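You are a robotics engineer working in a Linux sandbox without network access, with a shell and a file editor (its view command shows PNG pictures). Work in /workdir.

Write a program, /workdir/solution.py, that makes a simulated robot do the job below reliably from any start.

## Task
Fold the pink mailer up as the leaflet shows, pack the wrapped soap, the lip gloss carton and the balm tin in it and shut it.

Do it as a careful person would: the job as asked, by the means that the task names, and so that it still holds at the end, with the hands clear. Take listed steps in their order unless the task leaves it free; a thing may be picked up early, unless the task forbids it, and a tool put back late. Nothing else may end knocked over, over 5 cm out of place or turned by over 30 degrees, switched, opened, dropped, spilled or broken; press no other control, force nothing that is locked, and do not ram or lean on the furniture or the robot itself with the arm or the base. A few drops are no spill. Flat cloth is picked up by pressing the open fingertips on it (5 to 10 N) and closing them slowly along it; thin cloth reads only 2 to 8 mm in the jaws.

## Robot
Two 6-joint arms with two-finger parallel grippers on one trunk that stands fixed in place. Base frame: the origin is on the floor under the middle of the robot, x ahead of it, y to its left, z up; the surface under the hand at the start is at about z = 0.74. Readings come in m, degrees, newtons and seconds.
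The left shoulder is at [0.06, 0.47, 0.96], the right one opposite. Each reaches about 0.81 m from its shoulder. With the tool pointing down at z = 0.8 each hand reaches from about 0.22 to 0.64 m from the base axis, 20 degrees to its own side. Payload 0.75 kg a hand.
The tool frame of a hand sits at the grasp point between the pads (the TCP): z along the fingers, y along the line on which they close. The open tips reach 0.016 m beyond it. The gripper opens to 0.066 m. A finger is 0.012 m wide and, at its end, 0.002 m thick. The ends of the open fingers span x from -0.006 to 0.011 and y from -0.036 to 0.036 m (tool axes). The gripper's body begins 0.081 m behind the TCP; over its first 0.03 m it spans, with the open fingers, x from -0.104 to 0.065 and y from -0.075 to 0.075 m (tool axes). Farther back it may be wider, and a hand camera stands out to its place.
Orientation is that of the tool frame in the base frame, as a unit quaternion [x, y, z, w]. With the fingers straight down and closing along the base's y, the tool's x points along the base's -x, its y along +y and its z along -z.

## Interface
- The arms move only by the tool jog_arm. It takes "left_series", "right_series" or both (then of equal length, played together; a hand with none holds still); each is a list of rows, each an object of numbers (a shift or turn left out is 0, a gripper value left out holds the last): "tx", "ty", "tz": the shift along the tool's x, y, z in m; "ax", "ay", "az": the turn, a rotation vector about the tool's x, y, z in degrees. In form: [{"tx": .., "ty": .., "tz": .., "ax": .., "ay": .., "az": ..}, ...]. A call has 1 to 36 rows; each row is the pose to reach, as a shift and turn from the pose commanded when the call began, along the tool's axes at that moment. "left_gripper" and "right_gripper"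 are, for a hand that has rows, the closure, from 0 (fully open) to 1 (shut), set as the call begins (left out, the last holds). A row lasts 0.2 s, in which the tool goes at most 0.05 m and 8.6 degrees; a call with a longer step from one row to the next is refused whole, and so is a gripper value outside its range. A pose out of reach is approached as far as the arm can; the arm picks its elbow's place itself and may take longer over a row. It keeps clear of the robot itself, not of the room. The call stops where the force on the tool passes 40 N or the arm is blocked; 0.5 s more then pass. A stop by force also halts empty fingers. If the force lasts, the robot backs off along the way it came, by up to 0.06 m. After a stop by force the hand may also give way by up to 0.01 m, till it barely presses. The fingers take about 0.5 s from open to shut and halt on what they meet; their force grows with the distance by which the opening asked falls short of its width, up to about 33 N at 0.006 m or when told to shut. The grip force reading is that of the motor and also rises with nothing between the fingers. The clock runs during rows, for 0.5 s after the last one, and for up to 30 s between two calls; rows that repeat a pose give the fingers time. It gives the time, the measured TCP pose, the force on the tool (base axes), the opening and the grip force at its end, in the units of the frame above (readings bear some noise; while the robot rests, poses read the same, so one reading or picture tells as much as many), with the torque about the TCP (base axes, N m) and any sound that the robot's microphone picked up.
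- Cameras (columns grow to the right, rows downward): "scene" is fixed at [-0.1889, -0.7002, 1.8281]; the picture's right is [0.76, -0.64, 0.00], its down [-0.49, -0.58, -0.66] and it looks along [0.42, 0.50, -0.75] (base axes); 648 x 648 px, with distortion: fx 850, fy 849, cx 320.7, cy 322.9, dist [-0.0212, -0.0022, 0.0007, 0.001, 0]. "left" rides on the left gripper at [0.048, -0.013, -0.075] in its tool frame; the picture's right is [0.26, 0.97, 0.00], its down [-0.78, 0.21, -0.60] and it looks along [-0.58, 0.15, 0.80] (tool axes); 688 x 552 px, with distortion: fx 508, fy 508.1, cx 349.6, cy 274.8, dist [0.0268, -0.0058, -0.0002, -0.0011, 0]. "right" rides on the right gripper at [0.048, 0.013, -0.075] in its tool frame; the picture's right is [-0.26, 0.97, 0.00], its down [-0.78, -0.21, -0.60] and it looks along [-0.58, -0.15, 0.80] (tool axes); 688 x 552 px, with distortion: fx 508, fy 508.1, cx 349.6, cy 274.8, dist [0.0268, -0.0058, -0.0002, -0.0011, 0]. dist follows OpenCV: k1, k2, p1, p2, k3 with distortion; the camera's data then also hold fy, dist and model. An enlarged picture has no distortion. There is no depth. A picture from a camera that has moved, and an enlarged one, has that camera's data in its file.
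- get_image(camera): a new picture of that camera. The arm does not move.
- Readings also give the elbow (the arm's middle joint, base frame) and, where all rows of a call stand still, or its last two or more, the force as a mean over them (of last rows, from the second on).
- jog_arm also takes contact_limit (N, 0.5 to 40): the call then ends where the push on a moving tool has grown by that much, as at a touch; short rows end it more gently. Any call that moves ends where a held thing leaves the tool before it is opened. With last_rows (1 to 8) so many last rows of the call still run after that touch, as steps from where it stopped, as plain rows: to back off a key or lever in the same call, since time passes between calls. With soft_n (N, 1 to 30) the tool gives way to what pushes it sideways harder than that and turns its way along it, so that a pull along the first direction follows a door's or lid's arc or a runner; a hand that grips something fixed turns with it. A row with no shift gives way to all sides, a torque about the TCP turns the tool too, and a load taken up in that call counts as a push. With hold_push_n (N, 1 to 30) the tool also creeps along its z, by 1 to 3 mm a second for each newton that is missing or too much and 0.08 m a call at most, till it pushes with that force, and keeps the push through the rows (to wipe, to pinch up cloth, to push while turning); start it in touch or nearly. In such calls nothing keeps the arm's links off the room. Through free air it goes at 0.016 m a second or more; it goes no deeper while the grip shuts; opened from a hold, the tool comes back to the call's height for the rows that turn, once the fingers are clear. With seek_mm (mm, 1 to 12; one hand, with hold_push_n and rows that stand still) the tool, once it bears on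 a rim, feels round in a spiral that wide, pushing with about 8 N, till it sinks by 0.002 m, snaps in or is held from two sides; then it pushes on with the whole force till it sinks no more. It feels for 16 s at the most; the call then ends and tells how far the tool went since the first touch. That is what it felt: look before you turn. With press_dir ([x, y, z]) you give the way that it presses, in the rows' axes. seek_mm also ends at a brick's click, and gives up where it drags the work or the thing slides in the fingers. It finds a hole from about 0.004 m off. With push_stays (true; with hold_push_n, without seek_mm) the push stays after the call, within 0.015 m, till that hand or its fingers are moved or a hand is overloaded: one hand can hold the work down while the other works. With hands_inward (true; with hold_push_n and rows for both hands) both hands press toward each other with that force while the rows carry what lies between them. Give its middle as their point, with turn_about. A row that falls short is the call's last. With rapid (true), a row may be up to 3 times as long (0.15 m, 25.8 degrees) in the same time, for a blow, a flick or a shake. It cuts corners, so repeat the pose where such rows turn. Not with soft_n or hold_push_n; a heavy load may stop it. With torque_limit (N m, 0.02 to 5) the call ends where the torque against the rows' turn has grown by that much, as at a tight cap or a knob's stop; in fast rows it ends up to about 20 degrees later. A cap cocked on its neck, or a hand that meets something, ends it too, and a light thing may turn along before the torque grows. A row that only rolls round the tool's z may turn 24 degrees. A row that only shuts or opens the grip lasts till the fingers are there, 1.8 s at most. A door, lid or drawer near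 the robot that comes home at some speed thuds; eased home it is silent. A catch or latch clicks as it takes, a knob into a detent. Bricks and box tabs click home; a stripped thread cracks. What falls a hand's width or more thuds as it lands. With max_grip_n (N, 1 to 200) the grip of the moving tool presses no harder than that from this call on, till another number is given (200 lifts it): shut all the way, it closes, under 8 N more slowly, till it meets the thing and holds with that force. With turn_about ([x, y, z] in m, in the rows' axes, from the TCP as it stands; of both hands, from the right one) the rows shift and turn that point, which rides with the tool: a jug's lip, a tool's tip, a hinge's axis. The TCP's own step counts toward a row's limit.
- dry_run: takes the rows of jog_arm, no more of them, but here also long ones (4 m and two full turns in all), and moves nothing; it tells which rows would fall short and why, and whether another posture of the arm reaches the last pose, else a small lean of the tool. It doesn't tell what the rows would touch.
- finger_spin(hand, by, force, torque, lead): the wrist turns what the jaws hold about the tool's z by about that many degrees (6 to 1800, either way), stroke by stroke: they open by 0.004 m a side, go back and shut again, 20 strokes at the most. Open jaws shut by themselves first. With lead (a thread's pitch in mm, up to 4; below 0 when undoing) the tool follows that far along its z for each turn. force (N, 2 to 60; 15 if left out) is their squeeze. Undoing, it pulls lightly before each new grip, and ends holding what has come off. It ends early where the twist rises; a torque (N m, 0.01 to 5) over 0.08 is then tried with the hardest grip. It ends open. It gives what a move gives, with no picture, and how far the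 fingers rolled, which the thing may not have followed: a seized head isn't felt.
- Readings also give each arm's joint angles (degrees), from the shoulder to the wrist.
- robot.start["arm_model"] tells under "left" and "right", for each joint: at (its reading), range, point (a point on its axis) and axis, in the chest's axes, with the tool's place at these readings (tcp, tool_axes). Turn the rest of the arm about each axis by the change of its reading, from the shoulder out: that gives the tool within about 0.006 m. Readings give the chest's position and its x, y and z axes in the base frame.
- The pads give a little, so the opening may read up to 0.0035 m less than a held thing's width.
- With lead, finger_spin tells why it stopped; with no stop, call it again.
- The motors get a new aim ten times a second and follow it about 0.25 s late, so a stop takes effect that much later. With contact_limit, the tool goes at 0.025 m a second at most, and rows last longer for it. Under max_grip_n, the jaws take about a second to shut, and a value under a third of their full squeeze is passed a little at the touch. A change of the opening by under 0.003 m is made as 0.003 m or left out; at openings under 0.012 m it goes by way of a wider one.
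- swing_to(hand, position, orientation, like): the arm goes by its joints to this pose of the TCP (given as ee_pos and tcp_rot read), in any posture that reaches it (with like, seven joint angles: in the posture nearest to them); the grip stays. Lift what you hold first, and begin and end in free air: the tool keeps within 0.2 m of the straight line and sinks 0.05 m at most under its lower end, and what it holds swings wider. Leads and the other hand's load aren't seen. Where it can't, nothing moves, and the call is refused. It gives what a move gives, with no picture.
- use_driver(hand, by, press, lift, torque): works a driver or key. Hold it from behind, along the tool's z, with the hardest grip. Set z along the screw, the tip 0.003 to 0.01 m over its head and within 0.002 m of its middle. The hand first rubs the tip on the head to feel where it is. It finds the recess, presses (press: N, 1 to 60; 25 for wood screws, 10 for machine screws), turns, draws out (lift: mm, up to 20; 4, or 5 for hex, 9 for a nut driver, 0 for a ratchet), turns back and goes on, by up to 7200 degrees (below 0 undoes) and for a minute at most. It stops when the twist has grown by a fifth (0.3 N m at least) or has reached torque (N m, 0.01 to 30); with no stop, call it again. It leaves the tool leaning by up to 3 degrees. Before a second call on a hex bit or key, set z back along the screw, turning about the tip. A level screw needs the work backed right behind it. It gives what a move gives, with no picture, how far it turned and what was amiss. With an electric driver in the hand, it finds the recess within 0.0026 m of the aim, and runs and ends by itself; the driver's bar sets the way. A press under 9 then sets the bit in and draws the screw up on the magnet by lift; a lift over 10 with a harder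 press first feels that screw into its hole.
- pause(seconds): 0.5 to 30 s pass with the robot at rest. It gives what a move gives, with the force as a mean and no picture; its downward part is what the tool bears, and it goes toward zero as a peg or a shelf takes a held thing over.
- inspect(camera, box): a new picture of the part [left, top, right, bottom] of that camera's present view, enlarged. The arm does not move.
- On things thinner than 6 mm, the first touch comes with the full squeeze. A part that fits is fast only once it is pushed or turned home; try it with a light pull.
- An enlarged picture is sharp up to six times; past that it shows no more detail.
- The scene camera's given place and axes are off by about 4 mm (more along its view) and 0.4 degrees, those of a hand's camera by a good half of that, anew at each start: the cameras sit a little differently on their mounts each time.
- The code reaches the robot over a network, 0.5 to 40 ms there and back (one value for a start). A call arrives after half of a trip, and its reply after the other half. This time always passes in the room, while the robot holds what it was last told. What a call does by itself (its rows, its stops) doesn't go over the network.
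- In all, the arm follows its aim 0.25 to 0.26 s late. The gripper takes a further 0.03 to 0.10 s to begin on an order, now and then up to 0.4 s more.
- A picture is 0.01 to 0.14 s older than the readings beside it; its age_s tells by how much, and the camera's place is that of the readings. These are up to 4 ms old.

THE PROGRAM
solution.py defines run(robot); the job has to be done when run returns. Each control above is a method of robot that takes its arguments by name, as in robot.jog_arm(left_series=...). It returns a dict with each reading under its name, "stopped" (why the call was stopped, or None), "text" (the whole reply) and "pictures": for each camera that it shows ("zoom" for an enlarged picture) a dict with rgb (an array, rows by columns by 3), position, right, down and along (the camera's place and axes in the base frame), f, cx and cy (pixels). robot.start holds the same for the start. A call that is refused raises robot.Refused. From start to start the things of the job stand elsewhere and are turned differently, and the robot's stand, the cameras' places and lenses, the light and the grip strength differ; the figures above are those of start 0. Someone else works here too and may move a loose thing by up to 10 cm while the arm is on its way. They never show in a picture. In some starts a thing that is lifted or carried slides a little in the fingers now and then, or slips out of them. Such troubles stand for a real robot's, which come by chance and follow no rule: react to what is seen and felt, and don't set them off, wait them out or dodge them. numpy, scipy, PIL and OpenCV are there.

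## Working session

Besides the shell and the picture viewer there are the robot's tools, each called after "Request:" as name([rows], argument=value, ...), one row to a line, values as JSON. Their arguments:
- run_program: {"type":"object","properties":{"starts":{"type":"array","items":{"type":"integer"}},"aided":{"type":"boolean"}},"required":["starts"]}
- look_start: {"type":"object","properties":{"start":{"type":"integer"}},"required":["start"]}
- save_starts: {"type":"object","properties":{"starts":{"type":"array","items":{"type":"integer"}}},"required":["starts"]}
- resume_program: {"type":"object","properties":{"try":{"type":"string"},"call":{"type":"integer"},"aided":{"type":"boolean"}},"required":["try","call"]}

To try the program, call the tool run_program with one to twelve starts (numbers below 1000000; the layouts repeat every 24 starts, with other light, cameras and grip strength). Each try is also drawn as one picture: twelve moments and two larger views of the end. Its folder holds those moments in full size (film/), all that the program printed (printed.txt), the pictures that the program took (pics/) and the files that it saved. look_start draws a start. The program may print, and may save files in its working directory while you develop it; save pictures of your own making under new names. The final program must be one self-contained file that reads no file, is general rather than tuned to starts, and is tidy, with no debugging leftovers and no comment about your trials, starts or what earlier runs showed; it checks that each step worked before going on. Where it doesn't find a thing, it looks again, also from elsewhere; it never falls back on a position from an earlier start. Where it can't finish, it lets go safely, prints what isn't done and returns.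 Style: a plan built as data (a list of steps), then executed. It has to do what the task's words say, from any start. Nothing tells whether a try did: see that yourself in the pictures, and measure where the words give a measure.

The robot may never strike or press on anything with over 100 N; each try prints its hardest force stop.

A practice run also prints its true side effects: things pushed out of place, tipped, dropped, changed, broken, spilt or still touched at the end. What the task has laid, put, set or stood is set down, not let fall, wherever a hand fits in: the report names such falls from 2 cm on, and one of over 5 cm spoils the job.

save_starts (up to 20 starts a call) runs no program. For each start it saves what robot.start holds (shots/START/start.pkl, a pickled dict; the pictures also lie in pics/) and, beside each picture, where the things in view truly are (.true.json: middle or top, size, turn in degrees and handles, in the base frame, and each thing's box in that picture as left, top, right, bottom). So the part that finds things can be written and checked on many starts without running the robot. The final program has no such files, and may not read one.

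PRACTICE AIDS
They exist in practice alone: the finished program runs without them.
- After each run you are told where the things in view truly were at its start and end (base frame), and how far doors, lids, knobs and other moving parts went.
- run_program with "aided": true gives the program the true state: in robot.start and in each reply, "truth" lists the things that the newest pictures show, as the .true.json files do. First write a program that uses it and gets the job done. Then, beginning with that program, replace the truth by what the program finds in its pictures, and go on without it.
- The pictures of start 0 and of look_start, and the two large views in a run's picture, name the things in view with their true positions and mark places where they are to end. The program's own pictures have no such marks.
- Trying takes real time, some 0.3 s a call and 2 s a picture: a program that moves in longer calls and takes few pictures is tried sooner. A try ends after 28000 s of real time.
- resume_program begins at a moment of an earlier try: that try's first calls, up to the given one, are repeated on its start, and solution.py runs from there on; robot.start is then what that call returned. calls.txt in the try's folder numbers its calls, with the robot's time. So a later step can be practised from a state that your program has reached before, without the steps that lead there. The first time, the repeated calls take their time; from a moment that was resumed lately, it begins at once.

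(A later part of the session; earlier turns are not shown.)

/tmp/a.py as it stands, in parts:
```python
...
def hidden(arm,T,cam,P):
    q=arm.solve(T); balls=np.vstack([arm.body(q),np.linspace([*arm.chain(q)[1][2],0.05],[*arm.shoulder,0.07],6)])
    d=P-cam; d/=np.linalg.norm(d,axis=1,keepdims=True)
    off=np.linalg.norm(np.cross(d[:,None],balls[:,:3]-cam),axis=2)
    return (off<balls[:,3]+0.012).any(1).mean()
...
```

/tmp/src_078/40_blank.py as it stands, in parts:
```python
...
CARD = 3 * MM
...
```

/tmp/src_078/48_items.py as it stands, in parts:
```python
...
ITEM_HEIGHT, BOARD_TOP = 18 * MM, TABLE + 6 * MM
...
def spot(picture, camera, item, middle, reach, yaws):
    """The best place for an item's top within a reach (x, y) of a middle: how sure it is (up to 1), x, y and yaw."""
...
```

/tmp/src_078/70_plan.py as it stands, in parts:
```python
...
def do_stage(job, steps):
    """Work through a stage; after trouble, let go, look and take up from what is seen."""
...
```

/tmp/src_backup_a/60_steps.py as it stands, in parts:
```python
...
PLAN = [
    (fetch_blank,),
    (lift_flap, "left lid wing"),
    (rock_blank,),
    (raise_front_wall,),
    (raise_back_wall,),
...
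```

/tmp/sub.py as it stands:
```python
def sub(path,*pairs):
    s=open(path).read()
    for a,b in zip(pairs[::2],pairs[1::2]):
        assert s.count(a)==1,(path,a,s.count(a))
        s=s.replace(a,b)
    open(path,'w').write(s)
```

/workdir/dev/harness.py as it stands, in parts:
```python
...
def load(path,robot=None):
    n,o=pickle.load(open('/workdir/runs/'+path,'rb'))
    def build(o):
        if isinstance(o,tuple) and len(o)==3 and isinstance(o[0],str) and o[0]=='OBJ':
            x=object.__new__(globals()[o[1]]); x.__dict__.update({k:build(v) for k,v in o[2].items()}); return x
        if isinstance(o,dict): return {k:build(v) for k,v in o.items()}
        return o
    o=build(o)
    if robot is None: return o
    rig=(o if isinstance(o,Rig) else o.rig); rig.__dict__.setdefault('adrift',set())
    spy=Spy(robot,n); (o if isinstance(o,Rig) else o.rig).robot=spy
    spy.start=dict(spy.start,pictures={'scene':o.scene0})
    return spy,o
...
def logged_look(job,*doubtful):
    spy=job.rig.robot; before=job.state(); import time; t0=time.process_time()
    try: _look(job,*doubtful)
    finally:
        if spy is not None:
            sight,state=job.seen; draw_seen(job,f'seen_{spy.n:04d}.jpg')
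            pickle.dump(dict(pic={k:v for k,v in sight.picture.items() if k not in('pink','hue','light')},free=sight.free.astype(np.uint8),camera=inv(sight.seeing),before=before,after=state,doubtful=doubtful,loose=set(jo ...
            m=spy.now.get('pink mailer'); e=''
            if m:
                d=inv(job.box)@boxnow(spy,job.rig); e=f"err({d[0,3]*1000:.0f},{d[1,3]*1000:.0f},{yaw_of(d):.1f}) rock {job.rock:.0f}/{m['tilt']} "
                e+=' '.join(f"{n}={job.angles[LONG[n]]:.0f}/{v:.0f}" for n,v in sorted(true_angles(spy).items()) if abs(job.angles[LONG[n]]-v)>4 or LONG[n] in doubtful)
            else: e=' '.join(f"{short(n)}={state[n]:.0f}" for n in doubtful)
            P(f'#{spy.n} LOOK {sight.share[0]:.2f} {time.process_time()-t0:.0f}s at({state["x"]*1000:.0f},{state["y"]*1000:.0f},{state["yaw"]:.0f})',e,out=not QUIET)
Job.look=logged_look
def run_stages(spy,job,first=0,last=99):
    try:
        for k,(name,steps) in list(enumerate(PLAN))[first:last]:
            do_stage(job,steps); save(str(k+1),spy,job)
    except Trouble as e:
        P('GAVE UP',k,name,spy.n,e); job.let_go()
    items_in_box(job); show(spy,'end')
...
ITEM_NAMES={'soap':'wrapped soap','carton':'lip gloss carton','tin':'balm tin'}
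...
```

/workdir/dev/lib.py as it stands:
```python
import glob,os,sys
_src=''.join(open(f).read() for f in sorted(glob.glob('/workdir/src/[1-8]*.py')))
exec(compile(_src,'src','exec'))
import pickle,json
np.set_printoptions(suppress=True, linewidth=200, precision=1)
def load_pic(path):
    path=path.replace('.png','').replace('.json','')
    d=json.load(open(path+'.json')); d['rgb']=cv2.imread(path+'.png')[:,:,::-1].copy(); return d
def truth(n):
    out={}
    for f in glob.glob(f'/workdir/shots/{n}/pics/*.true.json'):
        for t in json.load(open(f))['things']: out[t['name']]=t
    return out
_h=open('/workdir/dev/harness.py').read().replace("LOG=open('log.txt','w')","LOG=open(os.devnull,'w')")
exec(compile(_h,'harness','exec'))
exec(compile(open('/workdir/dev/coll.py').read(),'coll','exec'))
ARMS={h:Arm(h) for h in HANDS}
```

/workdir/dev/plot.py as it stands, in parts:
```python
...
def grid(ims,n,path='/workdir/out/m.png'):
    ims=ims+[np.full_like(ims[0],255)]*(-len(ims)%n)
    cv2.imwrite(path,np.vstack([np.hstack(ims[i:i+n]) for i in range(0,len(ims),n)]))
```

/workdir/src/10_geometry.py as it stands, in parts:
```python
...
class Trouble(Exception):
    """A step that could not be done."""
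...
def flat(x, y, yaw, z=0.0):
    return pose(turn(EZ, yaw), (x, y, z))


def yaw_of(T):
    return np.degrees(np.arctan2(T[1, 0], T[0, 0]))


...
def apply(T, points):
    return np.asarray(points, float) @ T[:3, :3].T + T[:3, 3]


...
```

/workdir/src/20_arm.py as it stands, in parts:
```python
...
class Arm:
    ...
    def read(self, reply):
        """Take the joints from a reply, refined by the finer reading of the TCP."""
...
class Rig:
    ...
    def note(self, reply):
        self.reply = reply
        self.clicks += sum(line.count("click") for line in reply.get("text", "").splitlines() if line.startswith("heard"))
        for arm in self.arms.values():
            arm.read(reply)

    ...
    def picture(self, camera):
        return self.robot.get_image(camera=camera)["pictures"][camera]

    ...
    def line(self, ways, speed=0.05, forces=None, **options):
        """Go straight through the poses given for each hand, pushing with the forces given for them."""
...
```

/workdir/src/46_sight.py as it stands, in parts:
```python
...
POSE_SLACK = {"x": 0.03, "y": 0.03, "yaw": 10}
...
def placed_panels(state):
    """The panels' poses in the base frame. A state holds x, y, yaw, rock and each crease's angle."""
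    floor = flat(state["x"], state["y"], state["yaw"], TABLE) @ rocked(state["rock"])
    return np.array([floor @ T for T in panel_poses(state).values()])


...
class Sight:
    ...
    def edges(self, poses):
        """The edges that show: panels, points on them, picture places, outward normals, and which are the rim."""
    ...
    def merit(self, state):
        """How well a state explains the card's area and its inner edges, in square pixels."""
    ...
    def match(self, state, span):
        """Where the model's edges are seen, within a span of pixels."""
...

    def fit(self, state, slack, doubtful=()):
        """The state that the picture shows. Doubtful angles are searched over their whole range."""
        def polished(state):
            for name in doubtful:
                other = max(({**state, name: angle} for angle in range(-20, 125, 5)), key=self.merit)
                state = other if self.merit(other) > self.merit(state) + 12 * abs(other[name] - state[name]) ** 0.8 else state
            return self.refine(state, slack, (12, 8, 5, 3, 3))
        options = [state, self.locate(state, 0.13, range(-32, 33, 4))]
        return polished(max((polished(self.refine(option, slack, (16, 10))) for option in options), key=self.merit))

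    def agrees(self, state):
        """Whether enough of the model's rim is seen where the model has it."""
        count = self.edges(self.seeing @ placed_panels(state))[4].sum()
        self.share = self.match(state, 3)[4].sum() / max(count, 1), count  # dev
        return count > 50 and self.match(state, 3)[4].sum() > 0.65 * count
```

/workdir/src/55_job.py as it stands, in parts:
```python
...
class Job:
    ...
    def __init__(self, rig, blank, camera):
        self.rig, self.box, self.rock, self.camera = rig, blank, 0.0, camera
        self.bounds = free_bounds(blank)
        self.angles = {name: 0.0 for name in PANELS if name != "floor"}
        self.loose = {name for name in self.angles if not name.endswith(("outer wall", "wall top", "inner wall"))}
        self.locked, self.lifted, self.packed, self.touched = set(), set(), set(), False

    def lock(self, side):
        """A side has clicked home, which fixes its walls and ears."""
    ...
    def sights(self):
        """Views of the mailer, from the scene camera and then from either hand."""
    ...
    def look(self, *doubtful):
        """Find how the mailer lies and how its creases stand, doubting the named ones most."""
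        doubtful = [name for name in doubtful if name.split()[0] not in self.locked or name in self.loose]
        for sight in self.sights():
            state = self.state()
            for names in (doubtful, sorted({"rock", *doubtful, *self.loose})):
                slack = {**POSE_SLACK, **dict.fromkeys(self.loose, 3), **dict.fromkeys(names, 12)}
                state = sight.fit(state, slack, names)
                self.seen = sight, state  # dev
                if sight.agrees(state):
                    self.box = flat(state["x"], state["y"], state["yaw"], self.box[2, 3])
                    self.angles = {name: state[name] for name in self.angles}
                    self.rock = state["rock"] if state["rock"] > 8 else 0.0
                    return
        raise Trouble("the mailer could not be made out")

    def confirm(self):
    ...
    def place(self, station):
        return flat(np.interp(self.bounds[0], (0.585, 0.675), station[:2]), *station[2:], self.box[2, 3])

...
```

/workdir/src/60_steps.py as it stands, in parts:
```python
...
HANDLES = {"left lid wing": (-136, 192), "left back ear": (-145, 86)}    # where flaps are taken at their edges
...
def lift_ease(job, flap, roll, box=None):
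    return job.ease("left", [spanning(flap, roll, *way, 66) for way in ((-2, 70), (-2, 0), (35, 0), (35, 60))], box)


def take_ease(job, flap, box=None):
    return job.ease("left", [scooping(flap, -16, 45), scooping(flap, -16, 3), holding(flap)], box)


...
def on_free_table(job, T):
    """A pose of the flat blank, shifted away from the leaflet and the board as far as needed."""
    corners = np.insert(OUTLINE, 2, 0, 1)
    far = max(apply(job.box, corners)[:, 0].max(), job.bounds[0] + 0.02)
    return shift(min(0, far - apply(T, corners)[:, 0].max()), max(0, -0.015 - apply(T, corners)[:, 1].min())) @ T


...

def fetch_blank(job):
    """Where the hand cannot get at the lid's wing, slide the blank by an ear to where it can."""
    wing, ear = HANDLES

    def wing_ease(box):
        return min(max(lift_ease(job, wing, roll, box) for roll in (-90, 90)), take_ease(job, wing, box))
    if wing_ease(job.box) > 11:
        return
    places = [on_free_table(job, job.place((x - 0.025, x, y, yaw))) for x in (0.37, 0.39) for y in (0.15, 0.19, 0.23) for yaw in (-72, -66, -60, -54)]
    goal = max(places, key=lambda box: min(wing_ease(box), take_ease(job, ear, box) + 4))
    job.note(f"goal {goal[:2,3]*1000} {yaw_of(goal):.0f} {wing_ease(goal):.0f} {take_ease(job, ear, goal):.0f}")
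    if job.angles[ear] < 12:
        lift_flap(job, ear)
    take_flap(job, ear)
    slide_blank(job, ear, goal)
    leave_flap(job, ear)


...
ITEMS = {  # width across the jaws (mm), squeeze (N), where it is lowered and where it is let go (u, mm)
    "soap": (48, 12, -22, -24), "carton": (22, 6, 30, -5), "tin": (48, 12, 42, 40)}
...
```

View /tmp/m.png

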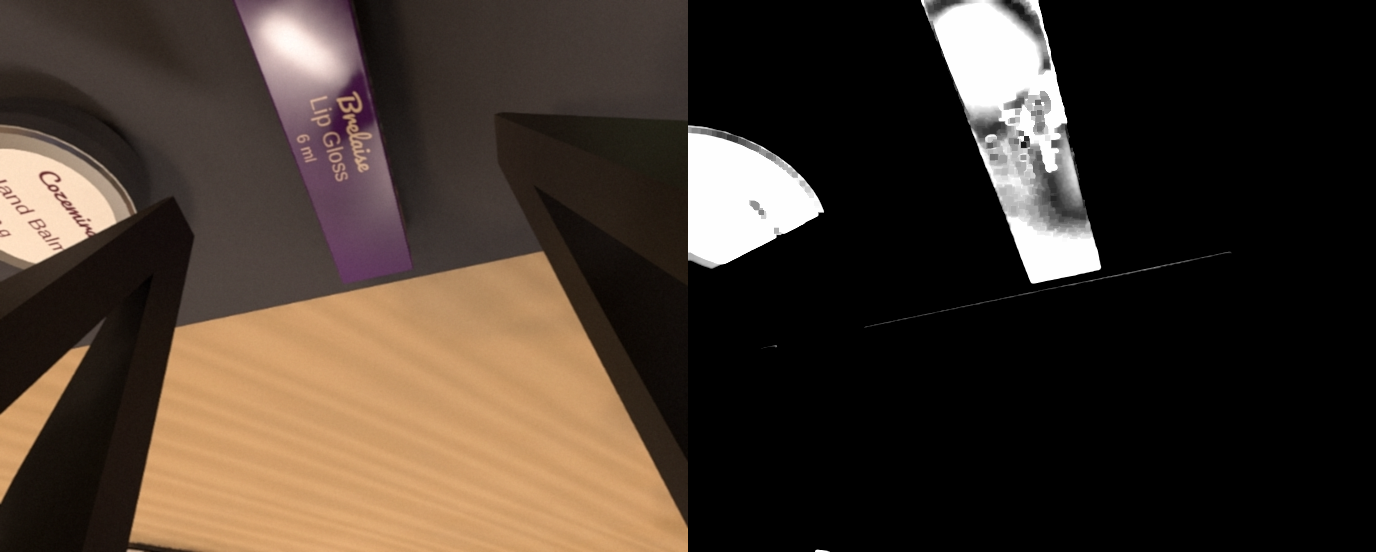

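```bash
cd /workdir; cat > /tmp/t8.py <<'EOF'
exec(open('/workdir/dev/lib.py').read())
for r in sorted(glob.glob('/workdir/runs/07[678]_start*')):
    out=[]
    for f in sorted(glob.glob(r+'/packed_*.pkl')):
        d=pickle.load(open(f,'rb')); middle=apply(d['box'],(0,0,CARD+ITEM_HEIGHT)); o=[]
        for item in ITEMS:
            sure,x,y,_=spot(d['pic'],d['camera'],item,middle,(0.08,0.08),range(0,180,6))
            t=d['truth'].get(ITEM_NAMES[item]); inside=t and np.linalg.norm(np.array(t['centre'][:2])-middle[:2])<0.1
            o.append(f"{'*' if inside else ' '}{sure:.2f}")
        out.append(' '.join(o))
    print(r[14:].ljust(12),' | '.join(out))
EOF
python3 /tmp/t8.py
```

```text
076_start3   *0.15 *0.26  0.11 | *0.22  0.19  0.11 | *0.15 *0.20 *0.11
077_start0   *0.84 *0.79  0.08 | *0.86  0.11  0.09 | *0.85 *0.82 *0.94
077_start1   *0.84 *0.78  0.06 | *0.83  0.10  0.06 | *0.84 *0.77 *0.96
077_start2   *0.75 *0.71  0.29 | *0.78  0.23  0.25 | *0.74 *0.71 *0.94
077_start4   *0.84 *0.77  0.18 | *0.85  0.11  0.08 | *0.83 *0.77 *0.93
077_start5   *0.82 *0.74  0.08 | *0.85  0.11  0.08 | *0.83 *0.76 *0.95
077_start6   *0.84 *0.75  0.12 | *0.85  0.11  0.08 | *0.85 *0.77 *0.91
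078_start10  *0.86  0.20  0.16 | *0.84 *0.80  0.23 | *0.82 *0.84 *0.95
078_start11  *0.82  0.10  0.08 | *0.81 *0.68  0.09 | *0.82 *0.70 *0.91
078_start12  
078_start13  *0.80  0.11  0.08 | *0.80 *0.82  0.17 | *0.80 *0.83 *0.95
078_start14  *0.84  0.10  0.07 | *0.83 *0.70  0.08 | *0.84 *0.69 *0.94
078_start15  *0.82  0.11  0.08 | *0.83 *0.69  0.13 | *0.82 *0.69 *0.92
078_start16  *0.84  0.14  0.08 | *0.84 *0.77  0.12 | *0.83 *0.78 *0.91
078_start17  *0.84  0.10  0.08 | *0.84 *0.75  0.06 | *0.85 *0.73 *0.94
078_start18  *0.74  0.36  0.40 | *0.83 *0.71  0.36 | *0.80 *0.75 *0.83
078_start7   *0.78  0.12  0.07 | *0.75 *0.62  0.13 | *0.75 *0.61 *0.87
078_start8   *0.85  0.10  0.08 | *0.84 *0.74  0.08 | *0.84 *0.76 *0.94
078_start9   *0.83  0.10  0.06
```

```bash
cd /workdir; cat > /tmp/t9.py <<'EOF'
exec(open('/workdir/dev/lib.py').read())
import matplotlib; matplotlib.use('Agg'); import matplotlib.pyplot as plt
fig,ax=plt.subplots(3,6,figsize=(19,10)); ax=ax.ravel(); k=0
for r in sorted(glob.glob('/workdir/runs/07[78]_start*')):
    fs=sorted(glob.glob(r+'/held_carton_gripped*.pkl')); ps=sorted(glob.glob(r+'/packed_*.pkl'))
    if not ps: continue
    def feats(p):
        s=cv2.GaussianBlur(p['rgb'].astype(np.float32),(0,0),0.8)+8
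        return np.log(s[...,0]/s[...,1]),np.log(s[...,2]/s[...,1]),s.max(2)
    a=ax[k]; k+=1; a.set_title(r[14:])
    for f in ps[-1:]:
        d=pickle.load(open(f,'rb')); red,blue,l=feats(d['pic']); m=l>35
        a.plot(red[m][::40],blue[m][::40],'.',ms=1,color='k')
    for f in fs[-1:]:
        d=pickle.load(open(f,'rb')); red,blue,l=feats(d['pic']); m=l>35
        a.plot(red[m][::40],blue[m][::40],'.',ms=1,color='r')
    if not fs:
        red,blue,l=feats(load_pic('/workdir/runs/078_start9/pics/471_right.png')); m=l>35; a.plot(red[m][::40],blue[m][::40],'.',ms=1,color='r')
    x=np.array([0.1,1.1]); a.plot(x,0.6*x,'b'); a.plot(x,0.42*x+0.02,'g'); a.set_xlim(-0.3,1.2); a.set_ylim(-0.6,1.2); a.grid()
plt.tight_layout(); plt.savefig('/tmp/m.png',dpi=90)
EOF
python3 /tmp/t9.py 2>&1 | tail -3
```

```text
    import matplotlib; matplotlib.use('Agg'); import matplotlib.pyplot as plt
    ^^^^^^^^^^^^^^^^^
ModuleNotFoundError: No module named 'matplotlib'
```

View /tmp/m.png

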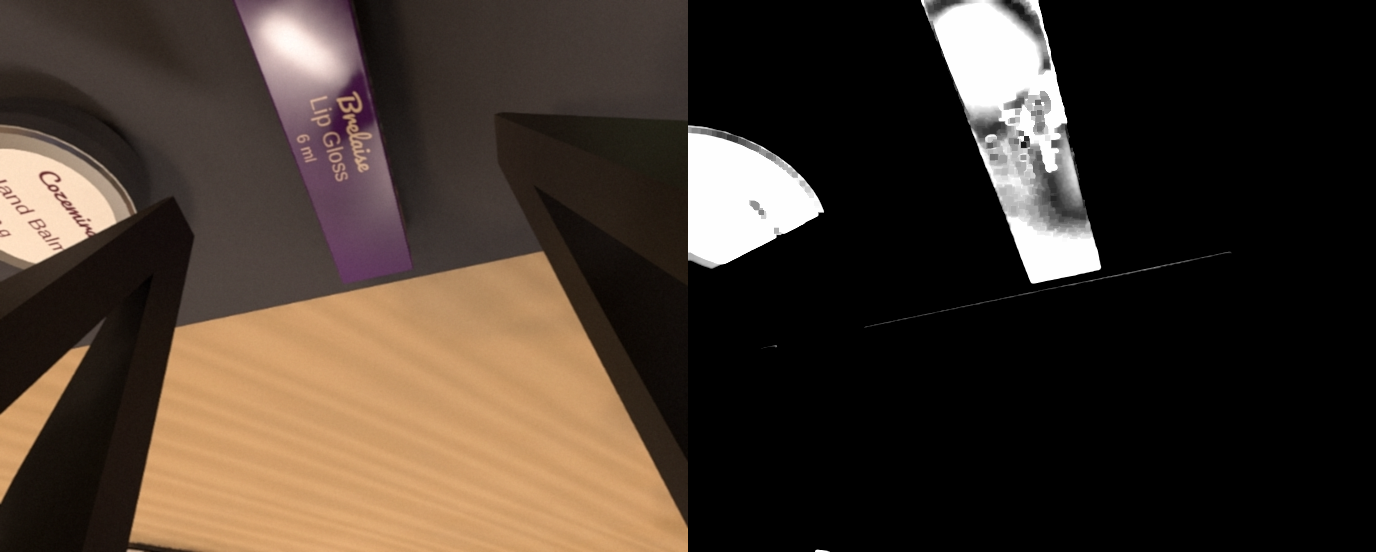

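```bash
cd /workdir; cat > /tmp/t9.py <<'EOF'
exec(open('/workdir/dev/lib.py').read())
tiles=[]
def feats(p):
    s=cv2.GaussianBlur(p['rgb'].astype(np.float32),(0,0),0.8)+8
    return np.log(s[...,0]/s[...,1]),np.log(s[...,2]/s[...,1]),s.max(2)
def xy(r,b): return np.clip((np.asarray(r)+0.3)*200,0,299).astype(int),np.clip((1.0-np.asarray(b))*200,0,319).astype(int)
for r in sorted(glob.glob('/workdir/runs/07[78]_start*')):
    fs=sorted(glob.glob(r+'/held_carton_gripped*.pkl')); ps=sorted(glob.glob(r+'/packed_*.pkl'))
    if not ps: continue
    img=np.full((320,300,3),255,np.uint8)
    pics=[(pickle.load(open(ps[-1],'rb'))['pic'],(0,0,0)),(pickle.load(open(fs[-1],'rb'))['pic'] if fs else load_pic('/workdir/runs/078_start9/pics/471_right.png'),(0,0,255))]
    for p,c in pics:
        red,blue,l=feats(p); m=l>45; x,y=xy(red[m][::25],blue[m][::25]); img[y,x]=c
    for (a,b),c in (((0.6,0),(255,0,0)),((0.42,0.02),(0,160,0))):
        x,y=xy([0.1,1.1],[a*0.1+b,a*1.1+b]); cv2.line(img,(x[0],y[0]),(x[1],y[1]),c)
    x,y=xy(0,0); cv2.circle(img,(int(x),int(y)),3,(200,0,200))
    cv2.putText(img,r[14:],(3,14),0,0.5,(0,0,0)); cv2.rectangle(img,(0,0),(299,319),(128,128,128)); tiles.append(img)
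while len(tiles)%6: tiles.append(tiles[0]*0)
cv2.imwrite('/tmp/m.png',np.vstack([np.hstack(tiles[i:i+6]) for i in range(0,len(tiles),6)]))
EOF
python3 /tmp/t9.py 2>&1 | tail -3
```

```text
(no output)
```

View /tmp/m.png

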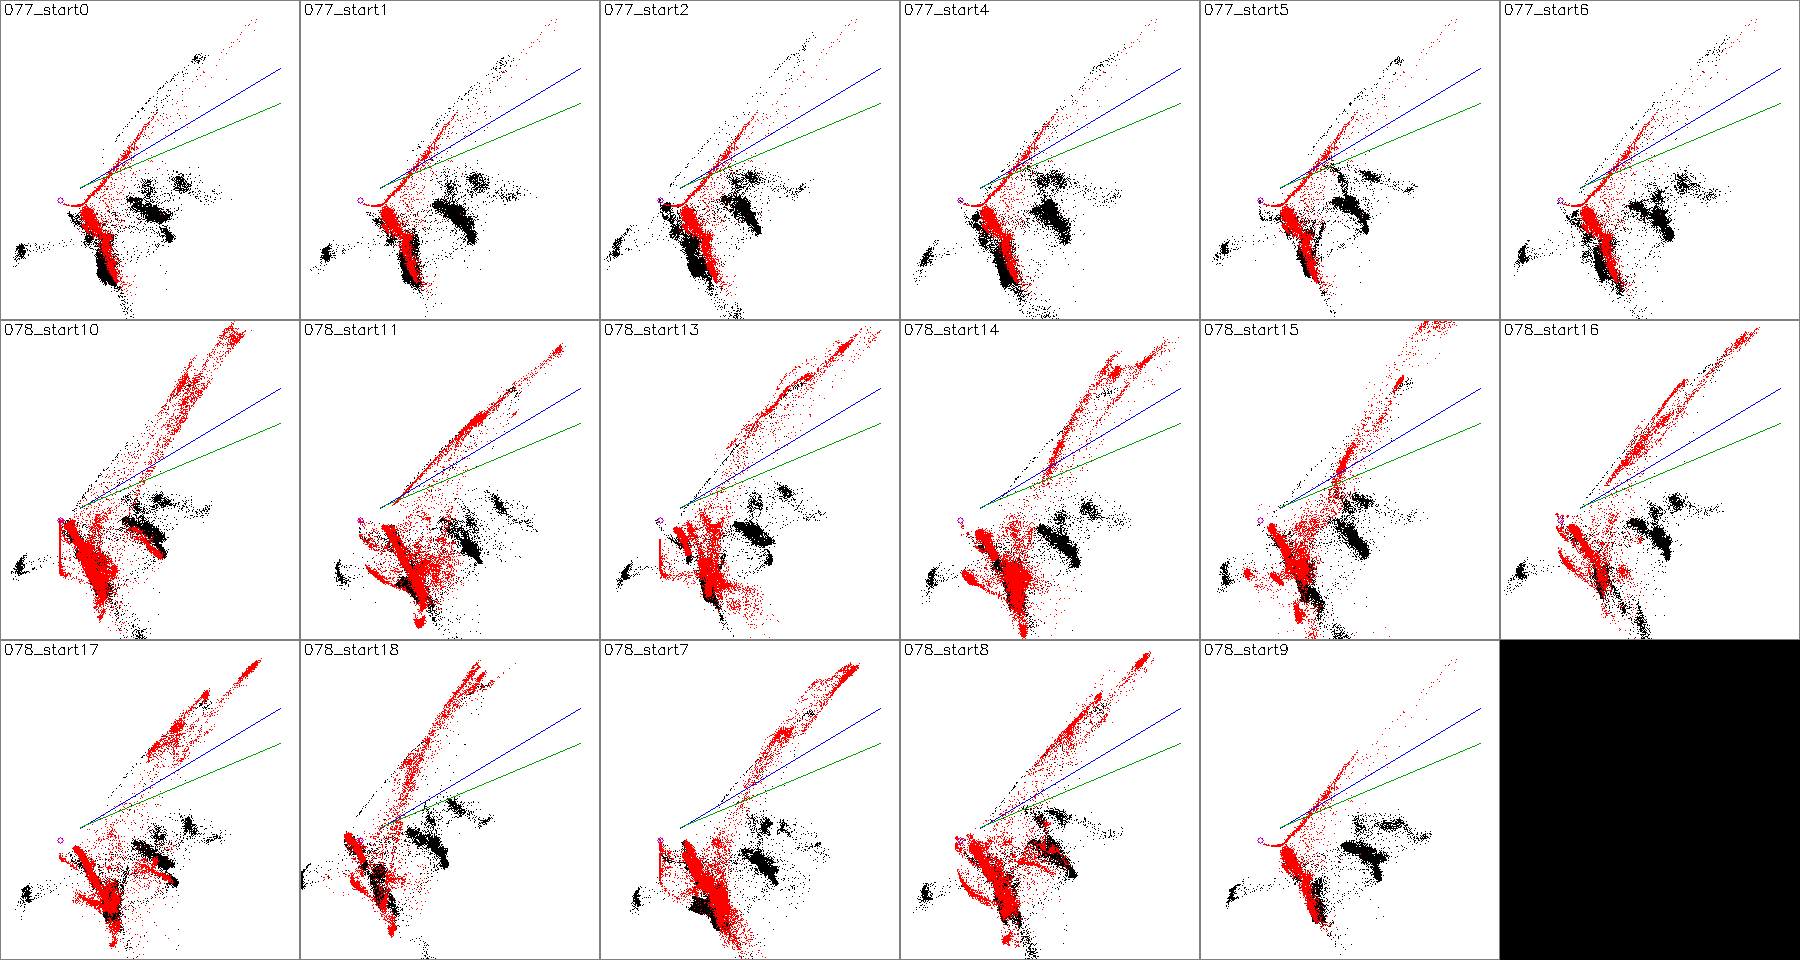

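```bash
cd /workdir; cat > /tmp/ed.py <<'EOF'
exec(open('/tmp/sub.py').read())
sub('/workdir/src/46_sight.py',
'''    def fit(self, state, slack, doubtful=()):
        """The state that the picture shows. Doubtful angles are searched over their whole range."""
''','''    def fit(self, state, loose, doubtful):
        """The best state near a given one. Loose angles are refined, doubtful ones searched over their whole range."""
        slack = {**POSE_SLACK, **dict.fromkeys(loose, 3), **dict.fromkeys(doubtful, 12)}

''',
'''    def agrees(self, state):
        """Whether enough of the model's rim is seen where the model has it."""
        count = self.edges(self.seeing @ placed_panels(state))[4].sum()
        self.share = self.match(state, 3)[4].sum() / max(count, 1), count  # dev
        return count > 50 and self.match(state, 3)[4].sum() > 0.65 * count
''','''    def agreement(self, state):
        """The share of the model's rim that is seen where the model has it; less if much of it is hidden."""
        poses = self.seeing @ placed_panels(state)
        shape, rim = self.shape(poses), self.edges(poses)[4].sum()
        shown = (shape * self.free).sum() / (shape.sum() + 1)
        return self.match(state, 3)[4].sum() / max(rim, 80) * min(1, shown / 0.6)

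    def interpret(self, expected, earlier, loose, doubtful):
        """The state that the picture shows: near the expected one, unless another is clearly better."""
        def worth(state):
            return self.merit(state) * (1 + 0.3 * self.agreement(state))
        state = self.fit(expected, loose, doubtful)
        for start in (state, earlier):
            if self.agreement(state) < 0.85:
                other = self.fit(start, loose, sorted({"rock", *doubtful, *loose}))
                state = other if worth(other) - worth(state) > 0.04 * abs(worth(state)) else state
        return state
''')
sub('/workdir/src/55_job.py',
'''        self.locked, self.lifted, self.packed, self.touched = set(), set(), set(), False
''','''        self.locked, self.lifted, self.packed, self.touched = set(), set(), set(), False
        self.last_seen = self.state()
''',
'''        for sight in self.sights():
            state = self.state()
            for names in (doubtful, sorted({"rock", *doubtful, *self.loose})):
                slack = {**POSE_SLACK, **dict.fromkeys(self.loose, 3), **dict.fromkeys(names, 12)}
                state = sight.fit(state, slack, names)
                self.seen = sight, state  # dev
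                if sight.agrees(state):
                    self.box = flat(state["x"], state["y"], state["yaw"], self.box[2, 3])
                    self.angles = {name: state[name] for name in self.angles}
                    self.rock = state["rock"] if state["rock"] > 8 else 0.0
                    return
        raise Trouble("the mailer could not be made out")
''','''        best = -1
        for sight in self.sights():
            seen = sight.interpret(self.state(), self.last_seen, self.loose, doubtful)
            if sight.agreement(seen) > best:
                best, state = sight.agreement(seen), seen
                self.seen, sight.share = (sight, state), best  # dev
            if best > 0.68:
                break
        if best < 0.5:
            raise Trouble("the mailer could not be made out")
        self.box = flat(state["x"], state["y"], state["yaw"], self.box[2, 3])
        self.angles = {name: state[name] for name in self.angles}
        self.rock = state["rock"] if state["rock"] > 8 else 0.0
        self.last_seen = self.state()
''')
sub('/workdir/dev/harness.py',"{sight.share[0]:.2f}","{sight.share:.2f}{'' if sight.picture['rgb'].shape[0]!=552 else ' HAND'}",
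"for k,(name,steps) in list(enumerate(PLAN))[first:last]:\n            do_stage(job,steps)","for k,(name,step) in list(enumerate(PLAN))[first:last]:\n            achieve(job,step)",
"rig.__dict__.setdefault('adrift',set())","rig.__dict__.setdefault('adrift',set())\n    if not isinstance(o,Rig): o.__dict__.setdefault('last_seen',o.state())")
sub('/workdir/src/60_steps.py',
'''def fetch_blank(job):
    """Where the hand cannot get at the lid's wing, slide the blank by an ear to where it can."""
    wing, ear = HANDLES

    def wing_ease(box):
        return min(max(lift_ease(job, wing, roll, box) for roll in (-90, 90)), take_ease(job, wing, box))
    if wing_ease(job.box) > 11:
        return
    places = [on_free_table(job, job.place((x - 0.025, x, y, yaw))) for x in (0.37, 0.39) for y in (0.15, 0.19, 0.23) for yaw in (-72, -66, -60, -54)]
    goal = max(places, key=lambda box: min(wing_ease(box), take_ease(job, ear, box) + 4))
    job.note(f"goal {goal[:2,3]*1000} {yaw_of(goal):.0f} {wing_ease(goal):.0f} {take_ease(job, ear, goal):.0f}")
    if job.angles[ear] < 12:
''','''def wing_ease(job, box=None):
    return min(max(lift_ease(job, WING, roll, box) for roll in (-90, 90)), take_ease(job, WING, box))


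def fetch_blank(job):
    """Slide the blank by an ear to where the hand can get at the lid's wing."""
    ear = "left back ear"
    places = [on_free_table(job, job.place((x - 0.025, x, y, yaw))) for x in (0.37, 0.39) for y in (0.15, 0.19, 0.23) for yaw in (-72, -66, -60, -54)]
    goal = max(places, key=lambda box: min(wing_ease(job, box), take_ease(job, ear, box) + 4))
    job.note(f"goal {goal[:2,3]*1000} {yaw_of(goal):.0f} {wing_ease(job, goal):.0f} {take_ease(job, ear, goal):.0f}")
    if job.angles[ear] < 12:
''')
EOF
python3 /tmp/ed.py; grep -h "goal" runs/07[678]_start*/log.txt | cut -c1-60; grep -A12 "goal" runs/077_start0/log.txt runs/078_start16/log.txt| grep LOOK | cut -c1-120
```

```text
#35 goal [357.4 230. ] -60 19 16 l:m[ 1 -3  1] op66 r:m[ 1 -
#35 goal [356.2 230. ] -60 20 15 l:m[-1  1  6] op66 r:m[ 1 -
#34 goal [306.7 230. ] -72 22 20 l:m[-2  1  5] op66 r:m[ 1  
#34 goal [361.8 230. ] -60 18 16 l:m[-1 -2  1] op66 r:m[ 1 -
#36 goal [370. 230.] -60 17 18 l:m[-2 -2  1] op66 r:m[ 0 -2 
#35 goal [370. 230.] -60 18 18 l:m[-1 -2 -0] op66 r:m[-0 -1 
#35 goal [370. 230.] -60 17 18 l:m[-1 -2  1] op66 r:m[ 0 -1 
#35 goal [365.3 230. ] -60 18 17 l:m[-0  0 -0] op66 r:m[ 1 -
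#35 goal [357.2 230. ] -60 20 16 l:m[-0 -1  0] op66 r:m[-0 -
runs/077_start0/log.txt-#60 LOOK 0.93 1s at(362,222,-60) err(-1,-1,0.0) rock 0/0 
runs/077_start0/log.txt-#79 LOOK 0.93 1s at(364,220,-61) err(-0,-1,0.1) rock 0/0 llwi=15/17
runs/078_start16/log.txt-#60 LOOK 0.92 1s at(375,228,-60) err(1,-0,-0.1) rock 0/0 
runs/078_start16/log.txt-#79 LOOK 0.91 1s at(378,226,-61) err(0,0,-0.1) rock 0/0 lfe=4/0 llwi=15/17
```

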